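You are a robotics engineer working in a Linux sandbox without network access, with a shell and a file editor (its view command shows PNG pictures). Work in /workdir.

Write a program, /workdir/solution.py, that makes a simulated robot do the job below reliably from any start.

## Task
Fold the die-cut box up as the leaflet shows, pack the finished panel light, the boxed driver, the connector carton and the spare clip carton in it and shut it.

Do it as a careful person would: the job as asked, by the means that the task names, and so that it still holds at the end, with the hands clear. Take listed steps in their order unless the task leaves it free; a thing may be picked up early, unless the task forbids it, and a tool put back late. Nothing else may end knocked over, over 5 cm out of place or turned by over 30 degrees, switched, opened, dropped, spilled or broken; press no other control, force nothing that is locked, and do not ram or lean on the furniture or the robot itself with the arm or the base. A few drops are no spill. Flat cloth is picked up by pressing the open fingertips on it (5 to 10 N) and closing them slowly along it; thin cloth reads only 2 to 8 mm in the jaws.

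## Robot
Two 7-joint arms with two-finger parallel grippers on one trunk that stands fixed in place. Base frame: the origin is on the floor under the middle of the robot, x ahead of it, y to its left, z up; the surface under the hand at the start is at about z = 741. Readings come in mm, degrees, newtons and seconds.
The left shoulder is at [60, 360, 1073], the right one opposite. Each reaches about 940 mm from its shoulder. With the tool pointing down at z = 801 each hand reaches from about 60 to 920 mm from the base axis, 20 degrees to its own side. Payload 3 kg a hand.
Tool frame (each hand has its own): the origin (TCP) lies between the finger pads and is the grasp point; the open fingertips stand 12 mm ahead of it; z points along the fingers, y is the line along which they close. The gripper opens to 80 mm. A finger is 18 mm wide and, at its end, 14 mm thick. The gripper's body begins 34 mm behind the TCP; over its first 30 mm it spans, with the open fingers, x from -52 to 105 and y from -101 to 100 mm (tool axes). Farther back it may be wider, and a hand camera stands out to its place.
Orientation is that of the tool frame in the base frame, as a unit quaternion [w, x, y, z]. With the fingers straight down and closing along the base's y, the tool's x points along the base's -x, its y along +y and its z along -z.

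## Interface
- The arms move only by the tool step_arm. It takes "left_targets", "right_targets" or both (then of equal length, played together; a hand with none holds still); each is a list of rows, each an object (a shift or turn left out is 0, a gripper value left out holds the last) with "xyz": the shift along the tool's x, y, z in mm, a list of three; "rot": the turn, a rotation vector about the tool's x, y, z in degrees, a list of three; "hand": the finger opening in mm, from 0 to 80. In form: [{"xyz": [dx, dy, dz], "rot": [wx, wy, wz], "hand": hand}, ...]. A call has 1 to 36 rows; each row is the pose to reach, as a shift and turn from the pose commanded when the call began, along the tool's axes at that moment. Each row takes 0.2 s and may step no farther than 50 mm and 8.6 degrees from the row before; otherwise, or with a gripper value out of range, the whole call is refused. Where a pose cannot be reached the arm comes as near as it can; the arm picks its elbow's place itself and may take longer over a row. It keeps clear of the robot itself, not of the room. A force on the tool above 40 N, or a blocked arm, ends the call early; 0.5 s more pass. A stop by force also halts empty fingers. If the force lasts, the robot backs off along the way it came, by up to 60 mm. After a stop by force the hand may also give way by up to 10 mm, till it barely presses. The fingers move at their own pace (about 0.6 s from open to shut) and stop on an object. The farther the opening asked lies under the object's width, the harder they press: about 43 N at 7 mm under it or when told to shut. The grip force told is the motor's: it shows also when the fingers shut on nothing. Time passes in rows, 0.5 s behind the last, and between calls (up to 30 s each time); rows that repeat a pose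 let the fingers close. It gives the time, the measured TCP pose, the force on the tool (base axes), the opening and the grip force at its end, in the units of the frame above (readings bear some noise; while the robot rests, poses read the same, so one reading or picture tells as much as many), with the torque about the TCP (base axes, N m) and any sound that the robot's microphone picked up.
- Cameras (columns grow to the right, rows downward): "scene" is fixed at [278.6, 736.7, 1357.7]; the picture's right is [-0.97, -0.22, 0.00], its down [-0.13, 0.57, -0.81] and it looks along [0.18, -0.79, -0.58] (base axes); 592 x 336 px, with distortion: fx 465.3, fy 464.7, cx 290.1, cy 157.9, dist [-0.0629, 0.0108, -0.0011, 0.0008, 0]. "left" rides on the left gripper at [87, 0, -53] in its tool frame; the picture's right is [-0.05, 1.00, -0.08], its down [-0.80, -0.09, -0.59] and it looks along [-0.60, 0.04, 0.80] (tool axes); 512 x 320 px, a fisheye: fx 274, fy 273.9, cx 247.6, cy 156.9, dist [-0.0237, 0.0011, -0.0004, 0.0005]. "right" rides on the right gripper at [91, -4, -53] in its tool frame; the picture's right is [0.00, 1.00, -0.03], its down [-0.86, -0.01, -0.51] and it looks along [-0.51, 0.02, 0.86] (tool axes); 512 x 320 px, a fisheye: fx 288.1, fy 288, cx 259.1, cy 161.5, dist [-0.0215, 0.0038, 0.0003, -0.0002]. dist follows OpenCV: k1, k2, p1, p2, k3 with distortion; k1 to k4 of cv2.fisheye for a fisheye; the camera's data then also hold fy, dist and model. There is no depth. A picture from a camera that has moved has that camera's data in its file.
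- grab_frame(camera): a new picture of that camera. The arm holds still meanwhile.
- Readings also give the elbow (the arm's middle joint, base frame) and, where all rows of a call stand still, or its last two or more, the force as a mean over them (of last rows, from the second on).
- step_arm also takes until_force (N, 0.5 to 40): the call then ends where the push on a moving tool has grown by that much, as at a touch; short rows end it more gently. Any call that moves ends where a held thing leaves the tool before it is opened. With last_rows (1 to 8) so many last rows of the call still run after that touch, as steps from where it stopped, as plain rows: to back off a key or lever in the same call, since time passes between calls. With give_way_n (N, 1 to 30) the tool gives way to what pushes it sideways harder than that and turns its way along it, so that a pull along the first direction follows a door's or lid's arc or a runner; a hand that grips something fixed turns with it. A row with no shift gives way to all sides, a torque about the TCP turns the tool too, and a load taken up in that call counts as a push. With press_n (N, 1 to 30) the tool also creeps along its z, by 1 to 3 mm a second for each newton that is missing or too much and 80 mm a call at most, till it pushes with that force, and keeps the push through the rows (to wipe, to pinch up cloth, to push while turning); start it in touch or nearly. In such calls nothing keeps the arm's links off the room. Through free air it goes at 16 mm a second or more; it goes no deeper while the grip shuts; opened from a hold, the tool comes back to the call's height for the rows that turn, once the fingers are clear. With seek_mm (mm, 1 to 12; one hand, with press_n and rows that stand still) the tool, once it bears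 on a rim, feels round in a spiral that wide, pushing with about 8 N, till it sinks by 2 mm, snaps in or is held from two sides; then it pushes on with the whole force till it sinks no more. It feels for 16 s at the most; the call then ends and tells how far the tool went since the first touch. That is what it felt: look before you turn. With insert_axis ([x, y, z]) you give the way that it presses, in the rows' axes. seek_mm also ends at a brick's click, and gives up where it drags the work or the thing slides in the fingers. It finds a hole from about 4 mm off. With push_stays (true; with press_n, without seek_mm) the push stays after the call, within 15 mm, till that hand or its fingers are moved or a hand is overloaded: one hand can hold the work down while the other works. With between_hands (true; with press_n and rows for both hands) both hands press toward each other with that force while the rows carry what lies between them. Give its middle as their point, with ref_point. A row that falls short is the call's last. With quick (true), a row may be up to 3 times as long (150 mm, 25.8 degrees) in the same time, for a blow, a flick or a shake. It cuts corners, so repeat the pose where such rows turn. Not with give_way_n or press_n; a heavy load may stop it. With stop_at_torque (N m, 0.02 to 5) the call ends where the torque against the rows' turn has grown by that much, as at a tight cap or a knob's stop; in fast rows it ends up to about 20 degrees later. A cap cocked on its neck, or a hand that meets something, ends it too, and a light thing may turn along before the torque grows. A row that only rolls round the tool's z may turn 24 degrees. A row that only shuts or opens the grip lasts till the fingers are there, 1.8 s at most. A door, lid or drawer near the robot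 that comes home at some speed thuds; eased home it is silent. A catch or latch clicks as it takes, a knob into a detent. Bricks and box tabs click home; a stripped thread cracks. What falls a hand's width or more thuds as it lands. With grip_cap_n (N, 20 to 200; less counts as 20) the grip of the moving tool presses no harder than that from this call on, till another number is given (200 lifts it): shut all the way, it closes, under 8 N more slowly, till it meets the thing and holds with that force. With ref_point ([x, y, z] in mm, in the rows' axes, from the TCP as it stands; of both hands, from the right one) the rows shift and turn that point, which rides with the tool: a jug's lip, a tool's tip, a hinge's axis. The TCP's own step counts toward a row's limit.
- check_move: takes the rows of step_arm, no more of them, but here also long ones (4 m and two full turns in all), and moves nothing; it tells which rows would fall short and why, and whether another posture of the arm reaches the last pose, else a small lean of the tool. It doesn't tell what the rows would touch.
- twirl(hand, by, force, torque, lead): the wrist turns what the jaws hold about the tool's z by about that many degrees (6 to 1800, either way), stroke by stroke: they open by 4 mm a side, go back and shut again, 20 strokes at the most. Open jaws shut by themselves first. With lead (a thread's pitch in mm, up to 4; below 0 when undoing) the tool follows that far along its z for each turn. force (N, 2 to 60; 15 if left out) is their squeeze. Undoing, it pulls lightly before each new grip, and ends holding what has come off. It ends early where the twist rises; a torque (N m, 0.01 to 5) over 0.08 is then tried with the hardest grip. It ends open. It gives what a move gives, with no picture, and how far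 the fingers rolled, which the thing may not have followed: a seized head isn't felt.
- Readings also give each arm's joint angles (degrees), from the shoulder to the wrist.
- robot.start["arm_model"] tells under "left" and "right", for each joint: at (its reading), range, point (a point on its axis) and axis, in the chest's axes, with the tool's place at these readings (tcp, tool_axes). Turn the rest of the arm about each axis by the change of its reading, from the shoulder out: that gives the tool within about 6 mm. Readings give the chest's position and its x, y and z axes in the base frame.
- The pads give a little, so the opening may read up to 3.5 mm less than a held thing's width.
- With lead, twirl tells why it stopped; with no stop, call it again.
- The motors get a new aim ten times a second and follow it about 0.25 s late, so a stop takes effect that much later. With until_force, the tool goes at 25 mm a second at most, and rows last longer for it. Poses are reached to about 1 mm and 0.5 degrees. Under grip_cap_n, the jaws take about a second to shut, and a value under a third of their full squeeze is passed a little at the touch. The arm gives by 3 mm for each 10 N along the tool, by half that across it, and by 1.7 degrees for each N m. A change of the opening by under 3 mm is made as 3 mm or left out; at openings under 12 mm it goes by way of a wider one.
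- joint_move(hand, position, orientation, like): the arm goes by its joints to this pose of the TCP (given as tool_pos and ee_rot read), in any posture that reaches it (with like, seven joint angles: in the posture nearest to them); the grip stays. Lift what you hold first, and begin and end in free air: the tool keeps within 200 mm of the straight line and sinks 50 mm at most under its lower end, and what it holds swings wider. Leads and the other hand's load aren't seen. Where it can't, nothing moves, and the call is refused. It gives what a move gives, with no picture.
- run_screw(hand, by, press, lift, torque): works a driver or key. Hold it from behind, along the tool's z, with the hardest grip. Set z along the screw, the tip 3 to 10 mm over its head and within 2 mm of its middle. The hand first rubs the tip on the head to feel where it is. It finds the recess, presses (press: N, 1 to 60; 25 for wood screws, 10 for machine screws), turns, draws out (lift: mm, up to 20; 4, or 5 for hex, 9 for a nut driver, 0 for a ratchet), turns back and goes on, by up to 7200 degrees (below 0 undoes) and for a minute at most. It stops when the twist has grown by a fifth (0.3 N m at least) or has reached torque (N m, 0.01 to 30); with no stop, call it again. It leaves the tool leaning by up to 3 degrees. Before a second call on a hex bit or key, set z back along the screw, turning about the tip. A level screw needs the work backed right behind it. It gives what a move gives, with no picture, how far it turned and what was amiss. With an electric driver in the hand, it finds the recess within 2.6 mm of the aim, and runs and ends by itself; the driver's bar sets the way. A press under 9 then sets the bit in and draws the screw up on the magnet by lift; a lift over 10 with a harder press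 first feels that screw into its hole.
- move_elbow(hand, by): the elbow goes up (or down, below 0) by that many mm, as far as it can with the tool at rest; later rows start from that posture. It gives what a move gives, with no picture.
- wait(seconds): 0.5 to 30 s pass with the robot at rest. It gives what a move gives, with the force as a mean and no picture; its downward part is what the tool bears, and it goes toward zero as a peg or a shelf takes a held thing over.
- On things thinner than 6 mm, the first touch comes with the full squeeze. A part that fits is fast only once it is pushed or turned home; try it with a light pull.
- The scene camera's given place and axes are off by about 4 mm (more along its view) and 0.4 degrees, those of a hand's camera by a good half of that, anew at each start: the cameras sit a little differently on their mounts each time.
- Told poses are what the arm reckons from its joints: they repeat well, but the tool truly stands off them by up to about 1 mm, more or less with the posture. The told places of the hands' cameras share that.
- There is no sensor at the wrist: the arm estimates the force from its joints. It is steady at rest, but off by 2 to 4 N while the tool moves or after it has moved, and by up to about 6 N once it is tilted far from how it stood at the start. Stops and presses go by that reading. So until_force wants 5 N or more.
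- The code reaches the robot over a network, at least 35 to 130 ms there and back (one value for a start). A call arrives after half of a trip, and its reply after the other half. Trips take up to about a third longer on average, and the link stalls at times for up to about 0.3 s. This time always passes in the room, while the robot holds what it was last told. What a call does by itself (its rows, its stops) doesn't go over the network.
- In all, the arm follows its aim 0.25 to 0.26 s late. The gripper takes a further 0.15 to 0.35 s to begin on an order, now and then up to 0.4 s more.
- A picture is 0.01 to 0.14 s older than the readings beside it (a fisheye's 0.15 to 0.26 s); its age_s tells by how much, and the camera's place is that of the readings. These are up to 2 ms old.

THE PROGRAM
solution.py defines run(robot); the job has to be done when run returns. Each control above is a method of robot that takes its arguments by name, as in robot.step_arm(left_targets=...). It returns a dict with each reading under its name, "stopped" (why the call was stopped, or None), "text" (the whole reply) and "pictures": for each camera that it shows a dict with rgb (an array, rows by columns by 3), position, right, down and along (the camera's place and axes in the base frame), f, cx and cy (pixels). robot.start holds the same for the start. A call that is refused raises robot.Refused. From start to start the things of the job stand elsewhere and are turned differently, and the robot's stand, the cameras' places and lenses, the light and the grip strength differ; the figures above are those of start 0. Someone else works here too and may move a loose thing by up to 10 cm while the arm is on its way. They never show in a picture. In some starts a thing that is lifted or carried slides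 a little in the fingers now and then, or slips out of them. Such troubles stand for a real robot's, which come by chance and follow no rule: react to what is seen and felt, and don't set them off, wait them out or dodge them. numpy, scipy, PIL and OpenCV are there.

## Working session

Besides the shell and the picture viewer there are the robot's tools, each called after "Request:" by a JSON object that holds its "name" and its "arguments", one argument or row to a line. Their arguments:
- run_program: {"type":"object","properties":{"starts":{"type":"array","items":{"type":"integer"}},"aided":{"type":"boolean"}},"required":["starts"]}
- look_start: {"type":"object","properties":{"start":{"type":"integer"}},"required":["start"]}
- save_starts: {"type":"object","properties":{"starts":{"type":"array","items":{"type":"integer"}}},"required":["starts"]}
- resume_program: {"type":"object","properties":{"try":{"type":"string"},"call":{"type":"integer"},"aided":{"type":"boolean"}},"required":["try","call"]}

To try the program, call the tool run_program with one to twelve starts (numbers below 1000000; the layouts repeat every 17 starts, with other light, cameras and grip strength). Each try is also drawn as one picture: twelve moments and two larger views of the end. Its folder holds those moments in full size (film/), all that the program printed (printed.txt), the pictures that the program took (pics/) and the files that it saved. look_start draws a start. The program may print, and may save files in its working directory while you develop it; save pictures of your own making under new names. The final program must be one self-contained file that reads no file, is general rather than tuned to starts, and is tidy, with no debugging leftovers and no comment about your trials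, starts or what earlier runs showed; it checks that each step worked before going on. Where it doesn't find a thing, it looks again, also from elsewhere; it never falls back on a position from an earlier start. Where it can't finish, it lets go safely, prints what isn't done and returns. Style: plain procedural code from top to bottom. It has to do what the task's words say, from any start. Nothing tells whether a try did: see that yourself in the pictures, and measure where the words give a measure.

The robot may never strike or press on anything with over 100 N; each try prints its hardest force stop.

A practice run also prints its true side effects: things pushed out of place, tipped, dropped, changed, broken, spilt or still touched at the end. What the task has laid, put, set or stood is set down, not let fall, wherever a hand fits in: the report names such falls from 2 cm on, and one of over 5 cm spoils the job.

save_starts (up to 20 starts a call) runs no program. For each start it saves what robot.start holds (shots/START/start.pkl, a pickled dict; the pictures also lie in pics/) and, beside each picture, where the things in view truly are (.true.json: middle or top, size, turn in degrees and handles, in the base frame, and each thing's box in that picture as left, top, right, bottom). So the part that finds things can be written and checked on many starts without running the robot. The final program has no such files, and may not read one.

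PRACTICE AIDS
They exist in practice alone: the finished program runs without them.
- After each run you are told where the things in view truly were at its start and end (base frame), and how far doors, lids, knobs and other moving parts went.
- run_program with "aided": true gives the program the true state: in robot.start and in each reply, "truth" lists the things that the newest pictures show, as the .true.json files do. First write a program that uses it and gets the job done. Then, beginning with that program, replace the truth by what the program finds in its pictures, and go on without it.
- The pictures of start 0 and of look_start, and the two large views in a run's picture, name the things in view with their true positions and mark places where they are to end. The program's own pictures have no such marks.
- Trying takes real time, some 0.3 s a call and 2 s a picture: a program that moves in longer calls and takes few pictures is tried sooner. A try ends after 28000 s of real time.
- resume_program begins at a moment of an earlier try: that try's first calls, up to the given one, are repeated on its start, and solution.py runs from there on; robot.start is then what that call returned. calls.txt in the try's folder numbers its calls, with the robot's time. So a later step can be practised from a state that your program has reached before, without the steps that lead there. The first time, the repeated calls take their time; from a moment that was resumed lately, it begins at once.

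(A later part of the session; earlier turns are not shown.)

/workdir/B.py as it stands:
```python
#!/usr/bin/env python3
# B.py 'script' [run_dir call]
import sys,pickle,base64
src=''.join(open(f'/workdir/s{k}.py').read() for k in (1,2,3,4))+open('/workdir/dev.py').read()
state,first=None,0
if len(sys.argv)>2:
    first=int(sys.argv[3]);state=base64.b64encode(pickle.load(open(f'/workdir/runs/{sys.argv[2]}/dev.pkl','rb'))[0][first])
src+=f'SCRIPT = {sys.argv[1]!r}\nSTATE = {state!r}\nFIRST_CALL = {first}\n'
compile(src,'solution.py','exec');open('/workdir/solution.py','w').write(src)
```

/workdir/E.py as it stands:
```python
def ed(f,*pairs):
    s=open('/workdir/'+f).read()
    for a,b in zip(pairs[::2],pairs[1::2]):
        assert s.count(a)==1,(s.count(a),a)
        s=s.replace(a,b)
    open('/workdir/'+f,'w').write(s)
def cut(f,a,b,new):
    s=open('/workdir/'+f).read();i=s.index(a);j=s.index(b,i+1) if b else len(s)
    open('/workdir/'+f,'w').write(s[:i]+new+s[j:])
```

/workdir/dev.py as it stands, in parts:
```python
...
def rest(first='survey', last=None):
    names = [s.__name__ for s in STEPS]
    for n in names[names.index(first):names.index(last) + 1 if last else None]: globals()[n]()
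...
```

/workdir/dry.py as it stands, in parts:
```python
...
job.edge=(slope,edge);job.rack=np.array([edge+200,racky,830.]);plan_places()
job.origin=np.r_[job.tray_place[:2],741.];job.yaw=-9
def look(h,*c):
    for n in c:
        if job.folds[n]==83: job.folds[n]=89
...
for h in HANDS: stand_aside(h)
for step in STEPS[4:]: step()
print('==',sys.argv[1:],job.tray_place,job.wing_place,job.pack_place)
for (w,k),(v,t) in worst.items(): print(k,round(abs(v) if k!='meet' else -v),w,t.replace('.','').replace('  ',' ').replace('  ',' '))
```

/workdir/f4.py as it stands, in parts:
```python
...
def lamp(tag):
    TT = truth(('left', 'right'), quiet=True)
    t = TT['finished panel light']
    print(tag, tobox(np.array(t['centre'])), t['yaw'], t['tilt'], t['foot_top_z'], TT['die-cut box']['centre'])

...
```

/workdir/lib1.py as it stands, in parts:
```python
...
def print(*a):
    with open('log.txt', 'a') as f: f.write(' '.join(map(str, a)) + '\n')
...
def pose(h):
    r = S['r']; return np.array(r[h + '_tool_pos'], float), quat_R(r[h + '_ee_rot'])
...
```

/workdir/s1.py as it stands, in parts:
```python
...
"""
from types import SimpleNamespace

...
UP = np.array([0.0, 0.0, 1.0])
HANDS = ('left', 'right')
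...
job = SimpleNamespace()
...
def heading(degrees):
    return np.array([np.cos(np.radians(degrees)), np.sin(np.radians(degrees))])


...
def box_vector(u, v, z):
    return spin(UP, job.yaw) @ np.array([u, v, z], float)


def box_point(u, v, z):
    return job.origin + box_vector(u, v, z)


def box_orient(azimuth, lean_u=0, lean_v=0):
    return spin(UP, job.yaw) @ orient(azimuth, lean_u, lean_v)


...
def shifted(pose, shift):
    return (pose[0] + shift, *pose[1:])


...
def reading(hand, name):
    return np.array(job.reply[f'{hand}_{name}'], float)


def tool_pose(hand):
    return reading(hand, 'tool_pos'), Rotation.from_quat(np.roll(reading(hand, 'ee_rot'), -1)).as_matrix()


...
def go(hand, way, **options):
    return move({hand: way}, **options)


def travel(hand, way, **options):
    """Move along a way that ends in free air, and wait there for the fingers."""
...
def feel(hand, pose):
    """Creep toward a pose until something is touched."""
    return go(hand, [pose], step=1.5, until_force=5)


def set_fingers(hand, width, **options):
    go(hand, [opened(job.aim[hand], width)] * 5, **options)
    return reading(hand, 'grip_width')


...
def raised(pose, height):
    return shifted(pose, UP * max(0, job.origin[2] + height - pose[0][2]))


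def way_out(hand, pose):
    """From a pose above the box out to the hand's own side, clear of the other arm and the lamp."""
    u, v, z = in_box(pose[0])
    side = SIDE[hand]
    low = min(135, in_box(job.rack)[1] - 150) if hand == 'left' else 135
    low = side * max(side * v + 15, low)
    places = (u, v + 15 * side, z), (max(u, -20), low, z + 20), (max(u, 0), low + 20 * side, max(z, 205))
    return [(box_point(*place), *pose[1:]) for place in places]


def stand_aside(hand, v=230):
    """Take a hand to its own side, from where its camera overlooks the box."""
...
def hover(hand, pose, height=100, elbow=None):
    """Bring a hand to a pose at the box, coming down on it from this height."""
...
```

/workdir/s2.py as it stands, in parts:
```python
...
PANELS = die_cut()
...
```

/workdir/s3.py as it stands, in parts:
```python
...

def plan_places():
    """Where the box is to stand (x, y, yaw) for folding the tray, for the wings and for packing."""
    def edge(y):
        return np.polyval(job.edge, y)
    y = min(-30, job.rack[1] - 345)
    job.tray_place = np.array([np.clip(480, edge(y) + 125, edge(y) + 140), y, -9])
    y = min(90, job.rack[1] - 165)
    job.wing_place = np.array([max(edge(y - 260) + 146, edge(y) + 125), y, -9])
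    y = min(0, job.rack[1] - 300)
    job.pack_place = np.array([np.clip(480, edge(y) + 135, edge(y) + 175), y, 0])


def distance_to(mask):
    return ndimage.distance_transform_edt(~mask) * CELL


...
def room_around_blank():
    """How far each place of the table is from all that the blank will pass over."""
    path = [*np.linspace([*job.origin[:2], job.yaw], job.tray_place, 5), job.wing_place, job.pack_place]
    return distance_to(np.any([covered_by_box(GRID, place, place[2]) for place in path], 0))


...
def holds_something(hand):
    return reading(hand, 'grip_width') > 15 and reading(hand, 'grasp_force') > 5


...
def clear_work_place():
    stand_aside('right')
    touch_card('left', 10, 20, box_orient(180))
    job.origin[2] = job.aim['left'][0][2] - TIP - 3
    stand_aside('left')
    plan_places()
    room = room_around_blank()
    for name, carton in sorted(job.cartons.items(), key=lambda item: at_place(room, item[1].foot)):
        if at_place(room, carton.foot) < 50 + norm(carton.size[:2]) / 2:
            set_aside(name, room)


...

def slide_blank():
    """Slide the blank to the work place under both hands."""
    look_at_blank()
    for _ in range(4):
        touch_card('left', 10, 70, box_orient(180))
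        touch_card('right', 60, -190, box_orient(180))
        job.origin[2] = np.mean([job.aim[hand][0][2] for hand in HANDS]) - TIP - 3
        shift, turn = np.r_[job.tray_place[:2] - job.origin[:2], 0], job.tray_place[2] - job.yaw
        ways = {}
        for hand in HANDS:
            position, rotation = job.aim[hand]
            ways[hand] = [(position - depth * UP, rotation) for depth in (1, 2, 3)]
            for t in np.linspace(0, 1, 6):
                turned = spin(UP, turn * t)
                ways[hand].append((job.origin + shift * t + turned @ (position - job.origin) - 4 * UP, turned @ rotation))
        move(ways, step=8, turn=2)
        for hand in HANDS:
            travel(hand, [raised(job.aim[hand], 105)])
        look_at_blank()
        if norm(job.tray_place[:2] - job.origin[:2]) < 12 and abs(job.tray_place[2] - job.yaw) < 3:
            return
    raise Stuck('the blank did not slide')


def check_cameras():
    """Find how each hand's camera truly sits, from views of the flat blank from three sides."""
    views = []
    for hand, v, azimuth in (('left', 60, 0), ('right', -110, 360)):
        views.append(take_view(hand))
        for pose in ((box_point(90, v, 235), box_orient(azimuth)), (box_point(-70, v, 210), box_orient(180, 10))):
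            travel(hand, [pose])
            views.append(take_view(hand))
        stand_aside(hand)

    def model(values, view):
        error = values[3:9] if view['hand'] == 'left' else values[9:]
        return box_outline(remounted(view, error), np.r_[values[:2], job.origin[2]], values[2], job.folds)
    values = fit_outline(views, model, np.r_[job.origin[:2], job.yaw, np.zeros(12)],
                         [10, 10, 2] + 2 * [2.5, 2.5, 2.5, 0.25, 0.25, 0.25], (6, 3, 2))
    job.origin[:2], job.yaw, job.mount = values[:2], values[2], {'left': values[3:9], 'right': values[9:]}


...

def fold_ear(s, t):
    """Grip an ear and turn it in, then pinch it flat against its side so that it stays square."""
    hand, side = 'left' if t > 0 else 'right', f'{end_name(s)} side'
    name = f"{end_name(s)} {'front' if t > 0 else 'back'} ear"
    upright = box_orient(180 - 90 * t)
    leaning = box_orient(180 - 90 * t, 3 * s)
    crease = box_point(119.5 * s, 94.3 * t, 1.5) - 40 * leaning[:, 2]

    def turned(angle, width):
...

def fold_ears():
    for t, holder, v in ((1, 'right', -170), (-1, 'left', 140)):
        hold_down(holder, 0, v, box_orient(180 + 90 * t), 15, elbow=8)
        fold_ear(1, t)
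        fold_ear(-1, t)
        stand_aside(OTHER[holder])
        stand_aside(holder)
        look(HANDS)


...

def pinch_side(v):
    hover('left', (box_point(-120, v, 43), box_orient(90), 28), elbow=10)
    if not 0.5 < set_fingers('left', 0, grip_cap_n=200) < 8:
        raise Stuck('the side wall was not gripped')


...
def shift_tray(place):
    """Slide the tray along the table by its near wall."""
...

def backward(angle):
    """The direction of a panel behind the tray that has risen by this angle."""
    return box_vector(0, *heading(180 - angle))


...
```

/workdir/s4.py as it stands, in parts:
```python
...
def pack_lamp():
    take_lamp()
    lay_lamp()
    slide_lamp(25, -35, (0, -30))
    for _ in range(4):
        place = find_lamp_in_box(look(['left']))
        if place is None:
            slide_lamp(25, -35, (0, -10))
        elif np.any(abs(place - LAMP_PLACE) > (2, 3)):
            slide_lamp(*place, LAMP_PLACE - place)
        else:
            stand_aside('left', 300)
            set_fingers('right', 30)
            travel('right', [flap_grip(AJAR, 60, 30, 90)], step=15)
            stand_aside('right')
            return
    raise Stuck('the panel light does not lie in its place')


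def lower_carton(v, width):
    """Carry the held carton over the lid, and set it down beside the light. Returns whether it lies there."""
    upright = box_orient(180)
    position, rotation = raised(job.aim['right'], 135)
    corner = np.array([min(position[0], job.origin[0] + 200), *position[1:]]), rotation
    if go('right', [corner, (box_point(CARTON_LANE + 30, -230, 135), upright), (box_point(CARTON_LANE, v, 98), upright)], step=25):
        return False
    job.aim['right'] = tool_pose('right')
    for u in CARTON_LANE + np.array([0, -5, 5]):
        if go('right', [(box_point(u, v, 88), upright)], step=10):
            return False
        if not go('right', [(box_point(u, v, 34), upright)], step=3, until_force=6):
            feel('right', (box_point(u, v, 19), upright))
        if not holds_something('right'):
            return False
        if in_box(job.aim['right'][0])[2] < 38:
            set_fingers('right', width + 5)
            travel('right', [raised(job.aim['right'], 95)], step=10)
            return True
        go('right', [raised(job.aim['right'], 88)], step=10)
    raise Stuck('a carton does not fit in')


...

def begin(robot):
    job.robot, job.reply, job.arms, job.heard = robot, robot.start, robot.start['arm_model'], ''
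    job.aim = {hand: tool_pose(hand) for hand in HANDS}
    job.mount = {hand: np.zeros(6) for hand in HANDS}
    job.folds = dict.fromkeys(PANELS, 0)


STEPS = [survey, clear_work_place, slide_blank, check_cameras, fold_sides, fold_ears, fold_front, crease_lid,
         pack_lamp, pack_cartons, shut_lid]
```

```bash
cd /workdir && python3 - <<'E'
from E import *
ed('s1.py','''    places = (u, v + 15 * side, z), (max(u, -20), low, z + 20), (max(u, 0), low + 20 * side, max(z, 205))
    return [(box_point(*place), *pose[1:]) for place in places]''','''    points = [box_point(u, *place) for place in ((v + 15 * side, z), (low, z + 20), (low + 20 * side, max(z, 205)))]
    for point in points[1:]:
        point[0] = max(point[0], 60 + np.sqrt(max(380 ** 2 - (point[1] - 360 * side) ** 2, 0)))
    return [(point, *pose[1:]) for point in points]''',
'clear of the other arm and the lamp."""','clear of its shoulder, the other arm and the lamp."""',
'From a pose above the box out to','From above the box out to')
cut('s3.py','def plan_places():','def distance_to','''def plan_places():
    """Where the box is to stand (x, y, yaw) at each stage: in reach, and clear of the rack and the leaflet."""
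    def edge(y):
        return np.polyval(job.edge, y)
    y = min(-40, job.rack[1] - 310)
    job.side_place = np.array([np.clip(480, edge(y) + 125, edge(y) + 140), y, -9])
    y = min(0, job.rack[1] - 345)
    job.tray_place = np.array([np.clip(500, edge(y) + 125, edge(y) + 170), y, -6])
    y = min(90, job.rack[1] - 165)
    job.wing_place = np.array([max(edge(y - 260) + 146, edge(y) + 125, 450), y, -9])
    y = min(0, job.rack[1] - 300)
    job.pack_place = np.array([np.clip(500, edge(y) + 135, edge(y) + 180), y, 0])


''')
s=open('s3.py').read()
i=s.index('def slide_blank');j=s.index('def check_cameras')
s=s[:i]+s[i:j].replace('tray_place','side_place')+s[j:]
# move the tray-shifting helpers up
i=s.index('def pinch_side');j=s.index('def backward')
part=s[i:j];s=s[:i]+s[j:]
k=s.index('def fold_ear(')
s=s[:k]+part+s[k:]
open('s3.py','w').write(s)
ed('s3.py','job.yaw], job.tray_place, 5), job.wing_place','job.yaw], job.side_place, 5), job.tray_place, job.wing_place',
'def fold_ears():\n','def fold_ears():\n    shift_tray(job.tray_place)\n',
"""    hover('left', (box_point(-120, v, 43), box_orient(90), 28), elbow=10)
""","""    hover('left', (box_point(-120 - 40 * heading(job.folds['near side'])[0], v, 43), box_orient(90), 28), elbow=10)
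""",
"""        stand_aside('right')
        jammed =""","""        travel('right', [shifted(job.aim['right'], box_vector(0, -25, 60))], step=15)
        stand_aside('right')
        jammed =""")
ed('dry.py','job.origin=np.r_[job.tray_place','job.origin=np.r_[job.side_place',"job.tray_place,job.wing","job.side_place,job.tray_place,job.wing")
E
(python3 dry.py 290 491 & python3 dry.py 485 352 -0.1; wait) | grep -v "^meet \(2[5-9]\|3\)";  (python3 dry.py 440 195 & python3 dry.py 330 247 0.1; wait) | grep -v "^meet \(2[5-9]\|3\)"
```

```text
== ['485', '352', '-0.1'] [614. -40.  -9.] [610.   0.  -6.] [648.  90.  -9.] [620.   0.   0.]
meet 21 hover<lift_edge<stand_up[-1]<crease_lid l [-136 -262 90] q[ 38 36 13 108 -28 32 -27]
meet 21 lift_edge<stand_up[-1]<crease_lid l [-110 -262 48] q[ 38 43 12 102 -29 31 -28]
== ['290', '491'] [430. -40.  -9.] [460.   0.  -6.] [450  90  -9] [470.   0.   0.]
meet 24 lift_edge<stand_up[-1]<fold_sides l [-120 10 56] q[ 45 18 6 146 -47 12 -3]
near 169 raise_back<crease_lid r [ -90 -300 150] q[ 17 -17 -8 169 -5 28 14]
near 169 hook_under<fold_flap<crease_lid r [ -90 -300 150] q[ 17 -17 -8 169 -5 28 14]
jump 68 lay_lamp<pack_lamp l [ 24 106 177] q[ -47 15 71 142 58 28 -209]
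== ['440', '195'] [ 565. -115.   -9.] [ 565. -150.   -6.] [586.  30.  -9.] [ 575. -105.    0.]
meet 24 lift_edge<stand_up[-1]<fold_sides l [-120 10 56] q[ 30 33 17 120 -39 24 -19]
meet 23 hover<lift_edge<stand_up[-1]<crease_lid l [-136 -262 90] q[ 52 37 7 105 -22 34 -24]
meet 22 lift_edge<stand_up[-1]<crease_lid l [-110 -262 48] q[ 51 44 6 99 -22 32 -25]
== ['330', '247', '0.1'] [463.7 -63.   -9. ] [490.2 -98.   -6. ] [463.2  82.   -9. ] [500. -53.   0.]
meet 24 lift_edge<stand_up[-1]<fold_sides l [-120 10 56] q[ 43 22 7 140 -41 14 -10]
near 171 hover<fold_ear[-1, -1]<fold_ears r [-128 -132 95] q[ 12 -4 15 171 -3 11 -54]
jump 30 hover<fold_ear[-1, -1]<fold_ears r [-115 -146 60] q[-14 7 30 167 -25 8 -43]
meet 23 roll_front<fold_front l [ 0 86 59] q[ 17 32 23 126 37 15 -6]
meet 24 lift_edge<stand_up[-1]<crease_lid l [-110 -262 48] q[ 45 33 18 121 -43 27 -1]
jump 37 lay_lamp<pack_lamp l [ 24 103 168] q[ -37 31 66 134 54 20 -209]
```

```bash
cd /workdir && python3 - <<'E'
from E import *
cut('s4.py','def begin(robot):',None,'''STEPS = {'find the things': survey,
         'clear the work place': clear_work_place,
         'slide the blank there': slide_blank,
         'check the cameras': check_cameras,
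         'fold the sides up': fold_sides,
         'fold the ears in': fold_ears,
         'fold the front wall and lock it': fold_front,
         'fold the wings, the back wall and the flap': crease_lid,
         'pack the panel light': pack_lamp,
         'pack the three cartons': pack_cartons,
         'shut the lid': shut_lid}


def begin(robot):
    job.robot, job.reply, job.arms, job.heard = robot, robot.start, robot.start['arm_model'], ''
    job.aim = {hand: tool_pose(hand) for hand in HANDS}
    job.mount = {hand: np.zeros(6) for hand in HANDS}
    job.folds = dict.fromkeys(PANELS, 0)


def let_go(hand):
    """Set down what the hand holds, open it and raise it, as far as that can be done."""
    with suppress(Stuck, job.robot.Refused):
        job.aim[hand] = tool_pose(hand)
        if holds_something(hand):
            feel(hand, shifted(job.aim[hand], -200 * UP))
        set_fingers(hand, reading(hand, 'grip_width') + 15)
        go(hand, [shifted(job.aim[hand], 100 * UP)], until_force=12)


def run(robot):
    begin(robot)
    for number, step in enumerate(STEPS.values()):
        try:
            step()
        except (Stuck, robot.Refused) as trouble:
            for hand in HANDS:
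                let_go(hand)
            print(f"Stopped: {trouble}. Not done: {'; '.join(list(STEPS)[number:])}.")
            return
    print('The box is folded, packed and shut.')
''')
ed('s1.py','from types import','from contextlib import suppress\nfrom types import')
ed('dev.py','for s in STEPS]','for s in STEPS.values()]')
ed('dry.py','STEPS[4:]','list(STEPS.values())[4:]')
ed('s4.py','''    upright = box_orient(180)
    position, rotation = raised(job.aim['right'], 135)''','''    look(['left'])
    upright = box_orient(180)
    position, rotation = raised(job.aim['right'], 135)''')
E
python3 dry.py 400 219 | grep -v "^meet \(2[5-9]\|3\)"; ./B.py "rest()"
```

```text
== ['400', '219'] [525. -91.  -9.] [ 525. -126.   -6.] [546.  54.  -9.] [535. -81.   0.]
meet 24 lift_edge<stand_up[-1]<fold_sides l [-120 10 56] q[ 40 27 8 130 -34 18 -20]
meet 23 hover<lift_edge<stand_up[-1]<crease_lid l [-136 -262 90] q[ 42 33 20 113 -35 33 -12]
meet 22 lift_edge<stand_up[-1]<crease_lid l [-110 -262 48] q[ 42 41 17 108 -37 31 -13]
```

Request:
{"name": "run_program", "arguments": {
  "starts": [0,1,2,3,4,6,7,8,14,15],
  "aided": true
}}

```text
start 0: the program ran to its end; ended at 768 s after 395 calls; force stops 1, the hardest at 47 N; side effects: pz box roll is still touched; picture: runs/077_start0/film.png
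truly, at the start (base frame, mm): die-cut box middle [552.0, 45.0, 743.0], turned 166.0 degrees; finished panel light middle [522.0, 340.0, 830.0], turned -4.0 degrees; die-cut box inside top [551.0, 43.0, 744.0], turned 166.0 degrees; boxed driver middle [542.0, -375.0, 752.0], turned 158.0 degrees; connector carton middle [326.0, -329.0, 751.0], turned 51.0 degrees; spare clip carton middle [408.0, -363.0, 751.0], turned -94.0 degrees; spring clip middle [594.0, 330.0, 829.0], turned to -0.0 degrees (shut 0.0, open 140.0); die-cut box front wall middle [581.0, 166.0, 743.0], turned to -0.0 degrees (shut 90.0, open 0.0); die-cut box wall top middle [588.0, 195.0, 743.0], turned to -0.0 degrees (shut 90.0, open 0.0); die-cut box lid flap middle [468.0, -303.0, 743.0], turned to 0.0 degrees (shut 90.0, open 0.0); die-cut box left front ear middle [723.0, 131.0, 743.0], turned to 0.0 degrees (shut 90.0, open 0.0); die-cut box inner wall middle [595.0, 223.0, 743.0], turned to -0.0 degrees (shut 90.0, open 0.0); die-cut box lid middle [495.0, -192.0, 743.0], turned to 0.0 degrees (shut 90.0, open 0.0); die-cut box left side middle [694.0, 11.0, 743.0], turned to 0.0 degrees (shut 90.0, open 0.0); die-cut box right lid wing middle [362.0, -163.0, 743.0], turned to 0.0 degrees (shut 90.0, open 0.0); spring clip middle [449.0, 339.0, 829.0], turned to -0.0 degrees (shut 0.0, open 140.0)
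truly, at the end (base frame, mm): die-cut box middle [475.0, 0.0, 743.0], turned 174.0 degrees; finished panel light middle [522.0, 340.0, 830.0], turned -4.0 degrees; die-cut box inside top [475.0, -1.0, 744.0], turned 174.0 degrees; boxed driver middle [563.0, -491.0, 752.0], turned 159.0 degrees; connector carton middle [359.0, -520.0, 751.0], turned 51.0 degrees; spare clip carton middle [466.0, -560.0, 751.0], turned -94.0 degrees; die-cut box inner wall middle [484.0, 91.0, 770.0], turned to 94.8 degrees (shut 90.0, open 0.0); die-cut box front wall middle [485.0, 98.0, 769.0], turned to 89.5 degrees (shut 90.0, open 0.0); die-cut box wall top middle [484.0, 94.0, 796.0], turned to 84.4 degrees (shut 90.0, open 0.0); die-cut box left front ear middle [574.0, 85.0, 770.0], turned to 89.6 degrees (shut 90.0, open 0.0); die-cut box right front ear middle [394.0, 103.0, 770.0], turned to 89.6 degrees (shut 90.0, open 0.0); die-cut box left side middle [594.0, -12.0, 769.0], turned to 89.0 degrees (shut 90.0, open 0.0); die-cut box right side middle [356.0, 12.0, 769.0], turned to 89.0 degrees (shut 90.0, open 0.0); die-cut box left back ear middle [556.0, -102.0, 770.0], turned to 90.2 degrees (shut 90.0, open 0.0); die-cut box right back ear middle [376.0, -83.0, 770.0], turned to 92.1 degrees (shut 90.0, open 0.0); die-cut box back wall middle [463.0, -123.0, 743.0], turned to -0.0 degrees (shut 90.0, open 0.0)
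truly, parts that move: spring clip turns from 0 (shut) to 140 (open) degrees: -0 at the start, -0 to -0 on the way, -0 at the end; die-cut box front wall turns from 90 (shut) to 0 (open) degrees: -0 at the start, -0 to 90.9 on the way, 89.5 at the end; die-cut box wall top turns from 90 (shut) to 0 (open) degrees: -0 at the start, -0 to 96.9 on the way, 84.4 at the end; die-cut box lid flap turns from 90 (shut) to 0 (open) degrees: 0 at the start, 0 to 0 on the way, 0 at the end; die-cut box left front ear turns from 90 (shut) to 0 (open) degrees: 0 at the start, -23.5 to 167.9 on the way, 89.6 at the end; die-cut box inner wall turns from 90 (shut) to 0 (open) degrees: -0 at the start, -8.2 to 110.3 on the way, 94.8 at the end; die-cut box lid turns from 90 (shut) to 0 (open) degrees: 0 at the start, 0 to 0.1 on the way, 0 at the end; die-cut box left side turns from 90 (shut) to 0 (open) degrees: 0 at the start, 0 to 145.3 on the way, 89 at the end

start 1: the program ran to its end; ended at 1254 s after 628 calls; force stops 0; side effects: pz box flap is still touched; pz box right side is still touched; picture: runs/077_start1/film.png
truly, at the start (base frame, mm): die-cut box middle [594.0, -31.0, 733.0], turned 175.0 degrees; finished panel light middle [540.0, 247.0, 820.0], turned -3.0 degrees; die-cut box inside top [593.0, -32.0, 735.0], turned 175.0 degrees; boxed driver middle [390.0, -475.0, 743.0], turned -179.0 degrees; connector carton middle [487.0, -505.0, 742.0], turned 40.0 degrees; spare clip carton middle [768.0, -539.0, 742.0], turned 174.0 degrees; spring clip middle [467.0, 245.0, 820.0], turned to -0.0 degrees (shut 0.0, open 140.0); die-cut box right front ear middle [460.0, 106.0, 733.0], turned to 0.0 degrees (shut 90.0, open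 0.0); spring clip middle [612.0, 237.0, 820.0], turned to -0.0 degrees (shut 0.0, open 140.0); die-cut box right side middle [448.0, -17.0, 733.0], turned to 0.0 degrees (shut 90.0, open 0.0); die-cut box front wall middle [605.0, 93.0, 733.0], turned to -0.0 degrees (shut 90.0, open 0.0); die-cut box wall top middle [608.0, 123.0, 733.0], turned to -0.0 degrees (shut 90.0, open 0.0); die-cut box inner wall middle [610.0, 152.0, 733.0], turned to -0.0 degrees (shut 90.0, open 0.0); die-cut box right back ear middle [437.0, -140.0, 733.0], turned to 0.0 degrees (shut 90.0, open 0.0); die-cut box lid flap middle [561.0, -387.0, 733.0], turned to 0.0 degrees (shut 90.0, open 0.0); die-cut box back wall middle [582.0, -154.0, 733.0], turned to -0.0 degrees (shut 90.0, open 0.0)
truly, at the end (base frame, mm): die-cut box middle [502.0, -53.0, 733.0], turned -180.0 degrees; finished panel light middle [527.0, -62.0, 753.0], turned -179.0 degrees; boxed driver middle [417.0, -110.0, 746.0], turned 91.0 degrees; connector carton middle [415.0, 5.0, 745.0], turned 0.0 degrees; spare clip carton middle [417.0, -40.0, 745.0], turned -180.0 degrees; die-cut box lid flap middle [503.0, -397.0, 772.0], turned to 61.1 degrees (shut 90.0, open 0.0); die-cut box right front ear middle [412.0, 41.0, 760.0], turned to 89.6 degrees (shut 90.0, open 0.0); die-cut box right side middle [383.0, -53.0, 760.0], turned to 90.0 degrees (shut 90.0, open 0.0); die-cut box lid middle [503.0, -295.0, 746.0], turned to -3.3 degrees (shut 90.0, open 0.0); spring clip middle [454.0, -63.0, 747.0], turned to -0.0 degrees (shut 0.0, open 140.0); die-cut box inner wall middle [502.0, 38.0, 761.0], turned to 94.4 degrees (shut 90.0, open 0.0); die-cut box wall top middle [502.0, 42.0, 787.0], turned to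 84.8 degrees (shut 90.0, open 0.0); die-cut box front wall middle [502.0, 45.0, 760.0], turned to 89.5 degrees (shut 90.0, open 0.0); die-cut box left lid wing middle [619.0, -297.0, 767.0], turned to 88.4 degrees (shut 90.0, open 0.0); die-cut box right lid wing middle [387.0, -298.0, 767.0], turned to 87.9 degrees (shut 90.0, open 0.0); die-cut box right back ear middle [413.0, -147.0, 760.0], turned to 90.1 degrees (shut 90.0, open 0.0)
truly, parts that move: spring clip turns from 0 (shut) to 140 (open) degrees: -0 at the start, -0 to -0 on the way, -0 at the end; die-cut box right front ear turns from 90 (shut) to 0 (open) degrees: 0 at the start, -19.3 to 168 on the way, 89.6 at the end; spring clip turns from 0 (shut) to 140 (open) degrees: -0 at the start, -0 to -0 on the way, -0 at the end; die-cut box right side turns from 90 (shut) to 0 (open) degrees: 0 at the start, 0 to 143.9 on the way, 90 at the end; die-cut box front wall turns from 90 (shut) to 0 (open) degrees: -0 at the start, -0.2 to 90.9 on the way, 89.5 at the end; die-cut box wall top turns from 90 (shut) to 0 (open) degrees: -0 at the start, -0 to 96.6 on the way, 84.8 at the end; die-cut box inner wall turns from 90 (shut) to 0 (open) degrees: -0 at the start, -8.9 to 110.3 on the way, 94.4 at the end; die-cut box right back ear turns from 90 (shut) to 0 (open) degrees: 0 at the start, -19.3 to 170.1 on the way, 90.1 at the end

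start 2: the program ran to its end; ended at 162 s after 85 calls; force stops 1, the hardest at 45 N; side effects: none; picture: runs/077_start2/film.png
truly, at the start (base frame, mm): die-cut box middle [450.0, 150.0, 750.0], turned -177.0 degrees; finished panel light middle [509.0, 491.0, 837.0], turned -4.0 degrees; die-cut box inside top [450.0, 148.0, 751.0], turned -177.0 degrees; boxed driver middle [590.0, -259.0, 759.0], turned 52.0 degrees; connector carton middle [410.0, -312.0, 758.0], turned -133.0 degrees; spare clip carton middle [742.0, -240.0, 758.0], turned 125.0 degrees; die-cut box front wall middle [444.0, 274.0, 750.0], turned to -0.0 degrees (shut 90.0, open 0.0); die-cut box left side middle [596.0, 157.0, 750.0], turned to 0.0 degrees (shut 90.0, open 0.0); die-cut box left front ear middle [590.0, 280.0, 750.0], turned to 0.0 degrees (shut 90.0, open 0.0); die-cut box wall top middle [443.0, 304.0, 750.0], turned to -0.0 degrees (shut 90.0, open 0.0); die-cut box inner wall middle [442.0, 333.0, 750.0], turned to -0.0 degrees (shut 90.0, open 0.0); die-cut box lid flap middle [467.0, -208.0, 750.0], turned to 0.0 degrees (shut 90.0, open 0.0); die-cut box back wall middle [456.0, 26.0, 750.0], turned to -0.0 degrees (shut 90.0, open 0.0); die-cut box left back ear middle [602.0, 33.0, 750.0], turned to 0.0 degrees (shut 90.0, open 0.0); spring clip middle [581.0, 481.0, 837.0], turned to -0.0 degrees (shut 0.0, open 140.0); die-cut box left lid wing middle [598.0, -90.0, 750.0], turned to 0.0 degrees (shut 90.0, open 0.0)
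truly, at the end (base frame, mm): die-cut box middle [425.0, -36.0, 750.0], turned 171.0 degrees; finished panel light middle [509.0, 491.0, 837.0], turned -4.0 degrees; die-cut box inside top [424.0, -38.0, 752.0], turned 171.0 degrees; boxed driver middle [717.0, -355.0, 759.0], turned 52.0 degrees; connector carton middle [612.0, -467.0, 758.0], turned -133.0 degrees; spare clip carton middle [742.0, -240.0, 758.0], turned 125.0 degrees; die-cut box left front ear middle [589.0, 62.0, 750.0], turned to 0.0 degrees (shut 90.0, open 0.0); die-cut box left side middle [569.0, -60.0, 750.0], turned to 0.1 degrees (shut 90.0, open 0.0); die-cut box front wall middle [445.0, 87.0, 750.0], turned to 0.0 degrees (shut 90.0, open 0.0); die-cut box wall top middle [450.0, 116.0, 750.0], turned to -0.0 degrees (shut 90.0, open 0.0); die-cut box back wall middle [404.0, -158.0, 750.0], turned to -0.0 degrees (shut 90.0, open 0.0); die-cut box left back ear middle [548.0, -182.0, 750.0], turned to 0.0 degrees (shut 90.0, open 0.0); die-cut box inner wall middle [455.0, 145.0, 750.0], turned to -0.0 degrees (shut 90.0, open 0.0); die-cut box lid middle [385.0, -276.0, 750.0], turned to 0.0 degrees (shut 90.0, open 0.0); die-cut box left lid wing middle [518.0, -302.0, 750.0], turned to 0.1 degrees (shut 90.0, open 0.0); die-cut box right side middle [280.0, -12.0, 750.0], turned to 0.0 degrees (shut 90.0, open 0.0)
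truly, parts that move: die-cut box front wall turns from 90 (shut) to 0 (open) degrees: -0 at the start, -0 to -0 on the way, 0 at the end; die-cut box left side turns from 90 (shut) to 0 (open) degrees: 0 at the start, 0 to 0.1 on the way, 0.1 at the end; die-cut box left front ear turns from 90 (shut) to 0 (open) degrees: 0 at the start, 0 to 0 on the way, 0 at the end; die-cut box wall top turns from 90 (shut) to 0 (open) degrees: -0 at the start, -0 to -0 on the way, -0 at the end; die-cut box inner wall turns from 90 (shut) to 0 (open) degrees: -0 at the start, -0 to -0 on the way, -0 at the end; die-cut box lid flap turns from 90 (shut) to 0 (open) degrees: 0 at the start, 0 to 0 on the way, 0 at the end; die-cut box back wall turns from 90 (shut) to 0 (open) degrees: -0 at the start, -0 to -0 on the way, -0 at the end; die-cut box left back ear turns from 90 (shut) to 0 (open) degrees: 0 at the start, 0 to 0 on the way, 0 at the end

start 3: the program ran to its end; ended at 1300 s after 661 calls; force stops 0; side effects: pz box flap is still touched; pz box right side is still touched; picture: runs/077_start3/film.png
truly, at the start (base frame, mm): die-cut box middle [662.0, 85.0, 740.0], turned 171.0 degrees; finished panel light middle [669.0, 366.0, 827.0], turned 3.0 degrees; die-cut box inside top [661.0, 83.0, 742.0], turned 171.0 degrees; boxed driver middle [934.0, -261.0, 750.0], turned 78.0 degrees; connector carton middle [757.0, -503.0, 749.0], turned -8.0 degrees; spare clip carton middle [749.0, -401.0, 749.0], turned 81.0 degrees; spring clip middle [596.0, 357.0, 827.0], turned to -0.0 degrees (shut 0.0, open 140.0); die-cut box right side middle [517.0, 107.0, 740.0], turned to 0.0 degrees (shut 90.0, open 0.0); die-cut box right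 front ear middle [536.0, 229.0, 740.0], turned to 0.0 degrees (shut 90.0, open 0.0); die-cut box front wall middle [681.0, 208.0, 740.0], turned to -0.0 degrees (shut 90.0, open 0.0); die-cut box wall top middle [685.0, 237.0, 740.0], turned to -0.0 degrees (shut 90.0, open 0.0); die-cut box inner wall middle [690.0, 266.0, 740.0], turned to -0.0 degrees (shut 90.0, open 0.0); spring clip middle [741.0, 364.0, 827.0], turned to -0.0 degrees (shut 0.0, open 140.0); die-cut box right lid wing middle [490.0, -138.0, 740.0], turned to 0.0 degrees (shut 90.0, open 0.0); die-cut box lid flap middle [607.0, -269.0, 740.0], turned to 0.0 degrees (shut 90.0, open 0.0); die-cut box right back ear middle [498.0, -15.0, 740.0], turned to 0.0 degrees (shut 90.0, open 0.0)
truly, at the end (base frame, mm): die-cut box middle [623.0, 6.0, 740.0], turned -180.0 degrees; finished panel light middle [648.0, -7.0, 760.0], turned 179.0 degrees; die-cut box inside top [623.0, 4.0, 742.0], turned -180.0 degrees; boxed driver middle [539.0, -52.0, 753.0], turned 91.0 degrees; connector carton middle [537.0, 65.0, 752.0], turned 0.0 degrees; spare clip carton middle [538.0, 17.0, 752.0], turned 0.0 degrees; die-cut box lid flap middle [624.0, -338.0, 780.0], turned to 63.7 degrees (shut 90.0, open 0.0); die-cut box right front ear middle [532.0, 100.0, 767.0], turned to 89.6 degrees (shut 90.0, open 0.0); die-cut box right side middle [503.0, 5.0, 767.0], turned to 90.2 degrees (shut 90.0, open 0.0); die-cut box lid middle [624.0, -237.0, 753.0], turned to -3.4 degrees (shut 90.0, open 0.0); spring clip middle [575.0, -6.0, 754.0], turned to -0.0 degrees (shut 0.0, open 140.0); die-cut box inner wall middle [622.0, 96.0, 768.0], turned to 96.6 degrees (shut 90.0, open 0.0); die-cut box wall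 top middle [622.0, 100.0, 794.0], turned to 82.5 degrees (shut 90.0, open 0.0); die-cut box front wall middle [622.0, 103.0, 767.0], turned to 89.5 degrees (shut 90.0, open 0.0); die-cut box right lid wing middle [508.0, -240.0, 774.0], turned to 88.2 degrees (shut 90.0, open 0.0); die-cut box left lid wing middle [739.0, -239.0, 774.0], turned to 89.1 degrees (shut 90.0, open 0.0)
truly, parts that move: spring clip turns from 0 (shut) to 140 (open) degrees: -0 at the start, -0 to -0 on the way, -0 at the end; die-cut box right side turns from 90 (shut) to 0 (open) degrees: 0 at the start, 0 to 144 on the way, 90.2 at the end; die-cut box right front ear turns from 90 (shut) to 0 (open) degrees: 0 at the start, -19.9 to 169.7 on the way, 89.6 at the end; die-cut box front wall turns from 90 (shut) to 0 (open) degrees: -0 at the start, -0 to 91.2 on the way, 89.5 at the end; die-cut box wall top turns from 90 (shut) to 0 (open) degrees: -0 at the start, -0 to 96.3 on the way, 82.5 at the end; die-cut box inner wall turns from 90 (shut) to 0 (open) degrees: -0 at the start, -9 to 108.5 on the way, 96.6 at the end; spring clip turns from 0 (shut) to 140 (open) degrees: -0 at the start, -0 to -0 on the way, -0 at the end; die-cut box right lid wing turns from 90 (shut) to 0 (open) degrees: 0 at the start, -0.3 to 165.6 on the way, 88.2 at the end

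start 4: the program ran to its end; ended at 1320 s after 668 calls; force stops 0; side effects: pz box lid is still touched; pz box flap is still touched; picture: runs/077_start4/film.png
truly, at the start (base frame, mm): die-cut box middle [590.0, -99.0, 750.0], turned 151.0 degrees; finished panel light middle [666.0, 219.0, 836.0], turned -6.0 degrees; die-cut box inside top [590.0, -101.0, 751.0], turned 151.0 degrees; boxed driver middle [640.0, -439.0, 759.0], turned -131.0 degrees; connector carton middle [473.0, -512.0, 758.0], turned -135.0 degrees; spare clip carton middle [716.0, -553.0, 758.0], turned 139.0 degrees; die-cut box front wall middle [651.0, 9.0, 750.0], turned to -0.0 degrees (shut 90.0, open 0.0); die-cut box wall top middle [666.0, 35.0, 750.0], turned to -0.0 degrees (shut 90.0, open 0.0); spring clip middle [593.0, 221.0, 836.0], turned to -0.0 degrees (shut 0.0, open 140.0); die-cut box lid middle [472.0, -312.0, 750.0], turned to 0.0 degrees (shut 90.0, open 0.0); die-cut box inner wall middle [680.0, 61.0, 750.0], turned to -0.0 degrees (shut 90.0, open 0.0); die-cut box lid flap middle [416.0, -412.0, 750.0], turned to 0.0 degrees (shut 90.0, open 0.0); spring clip middle [737.0, 206.0, 836.0], turned to -0.0 degrees (shut 0.0, open 140.0); die-cut box left lid wing middle [589.0, -381.0, 750.0], turned to 0.0 degrees (shut 90.0, open 0.0); die-cut box right front ear middle [523.0, 80.0, 750.0], turned to 0.0 degrees (shut 90.0, open 0.0); die-cut box right side middle [463.0, -28.0, 750.0], turned to 0.0 degrees (shut 90.0, open 0.0)
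truly, at the end (base frame, mm): die-cut box middle [573.0, -63.0, 750.0], turned -179.0 degrees; finished panel light middle [597.0, -72.0, 769.0], turned -178.0 degrees; boxed driver middle [489.0, -117.0, 762.0], turned -87.0 degrees; connector carton middle [488.0, -9.0, 761.0], turned -179.0 degrees; spare clip carton middle [487.0, -55.0, 761.0], turned -179.0 degrees; die-cut box lid flap middle [573.0, -104.0, 972.0], turned to 2.8 degrees (shut 90.0, open 0.0); die-cut box lid middle [574.0, -156.0, 870.0], turned to 71.2 degrees (shut 90.0, open 0.0); die-cut box right lid wing middle [458.0, -138.0, 864.0], turned to 87.0 degrees (shut 90.0, open 0.0); die-cut box left lid wing middle [690.0, -134.0, 864.0], turned to 87.2 degrees (shut 90.0, open 0.0); die-cut box back wall middle [575.0, -180.0, 769.0], turned to 45.5 degrees (shut 90.0, open 0.0); die-cut box right back ear middle [484.0, -156.0, 776.0], turned to 95.9 degrees (shut 90.0, open 0.0); die-cut box left back ear middle [665.0, -153.0, 777.0], turned to 96.4 degrees (shut 90.0, open 0.0); die-cut box wall top middle [571.0, 31.0, 803.0], turned to 83.5 degrees (shut 90.0, open 0.0); die-cut box right side middle [453.0, -66.0, 776.0], turned to 89.4 degrees (shut 90.0, open 0.0); die-cut box left side middle [693.0, -61.0, 776.0], turned to 88.8 degrees (shut 90.0, open 0.0); die-cut box inner wall middle [571.0, 27.0, 777.0], turned to 95.7 degrees (shut 90.0, open 0.0)
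truly, parts that move: die-cut box front wall turns from 90 (shut) to 0 (open) degrees: -0 at the start, -0 to 91.2 on the way, 89.5 at the end; die-cut box wall top turns from 90 (shut) to 0 (open) degrees: -0 at the start, -0 to 98 on the way, 83.5 at the end; spring clip turns from 0 (shut) to 140 (open) degrees: -0 at the start, -0 to -0 on the way, -0 at the end; die-cut box lid turns from 90 (shut) to 0 (open) degrees: 0 at the start, -3.5 to 73.3 on the way, 71.2 at the end; die-cut box inner wall turns from 90 (shut) to 0 (open) degrees: -0 at the start, -8.4 to 110.3 on the way, 95.7 at the end; die-cut box lid flap turns from 90 (shut) to 0 (open) degrees: 0 at the start, -1.4 to 73.4 on the way, 2.8 at the end; spring clip turns from 0 (shut) to 140 (open) degrees: -0 at the start, -0 to -0 on the way, -0 at the end; die-cut box left lid wing turns from 90 (shut) to 0 (open) degrees: 0 at the start, 0 to 164.2 on the way, 87.2 at the end

start 6: the program ran to its end; ended at 1328 s after 672 calls; force stops 1, the hardest at 40 N; side effects: pz box lid is still touched; pz box flap is still touched; picture: runs/077_start6/film.png
truly, at the start (base frame, mm): die-cut box middle [651.0, 77.0, 739.0], turned 142.0 degrees; finished panel light middle [642.0, 366.0, 826.0], turned 2.0 degrees; die-cut box inside top [650.0, 76.0, 741.0], turned 142.0 degrees; boxed driver middle [883.0, -453.0, 749.0], turned -113.0 degrees; connector carton middle [514.0, -429.0, 748.0], turned 28.0 degrees; spare clip carton middle [698.0, -463.0, 748.0], turned 30.0 degrees; die-cut box right side middle [536.0, 167.0, 739.0], turned to 0.0 degrees (shut 90.0, open 0.0); spring clip middle [570.0, 358.0, 826.0], turned to -0.0 degrees (shut 0.0, open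 140.0); die-cut box right back ear middle [460.0, 69.0, 739.0], turned to 0.0 degrees (shut 90.0, open 0.0); die-cut box right front ear middle [612.0, 264.0, 739.0], turned to 0.0 degrees (shut 90.0, open 0.0); die-cut box back wall middle [575.0, -21.0, 739.0], turned to -0.0 degrees (shut 90.0, open 0.0); spring clip middle [715.0, 362.0, 826.0], turned to -0.0 degrees (shut 0.0, open 140.0); die-cut box front wall middle [728.0, 175.0, 739.0], turned to -0.0 degrees (shut 90.0, open 0.0); die-cut box right lid wing middle [392.0, -34.0, 739.0], turned to 0.0 degrees (shut 90.0, open 0.0); die-cut box wall top middle [746.0, 199.0, 739.0], turned to -0.0 degrees (shut 90.0, open 0.0); die-cut box inner wall middle [764.0, 222.0, 739.0], turned to -0.0 degrees (shut 90.0, open 0.0)
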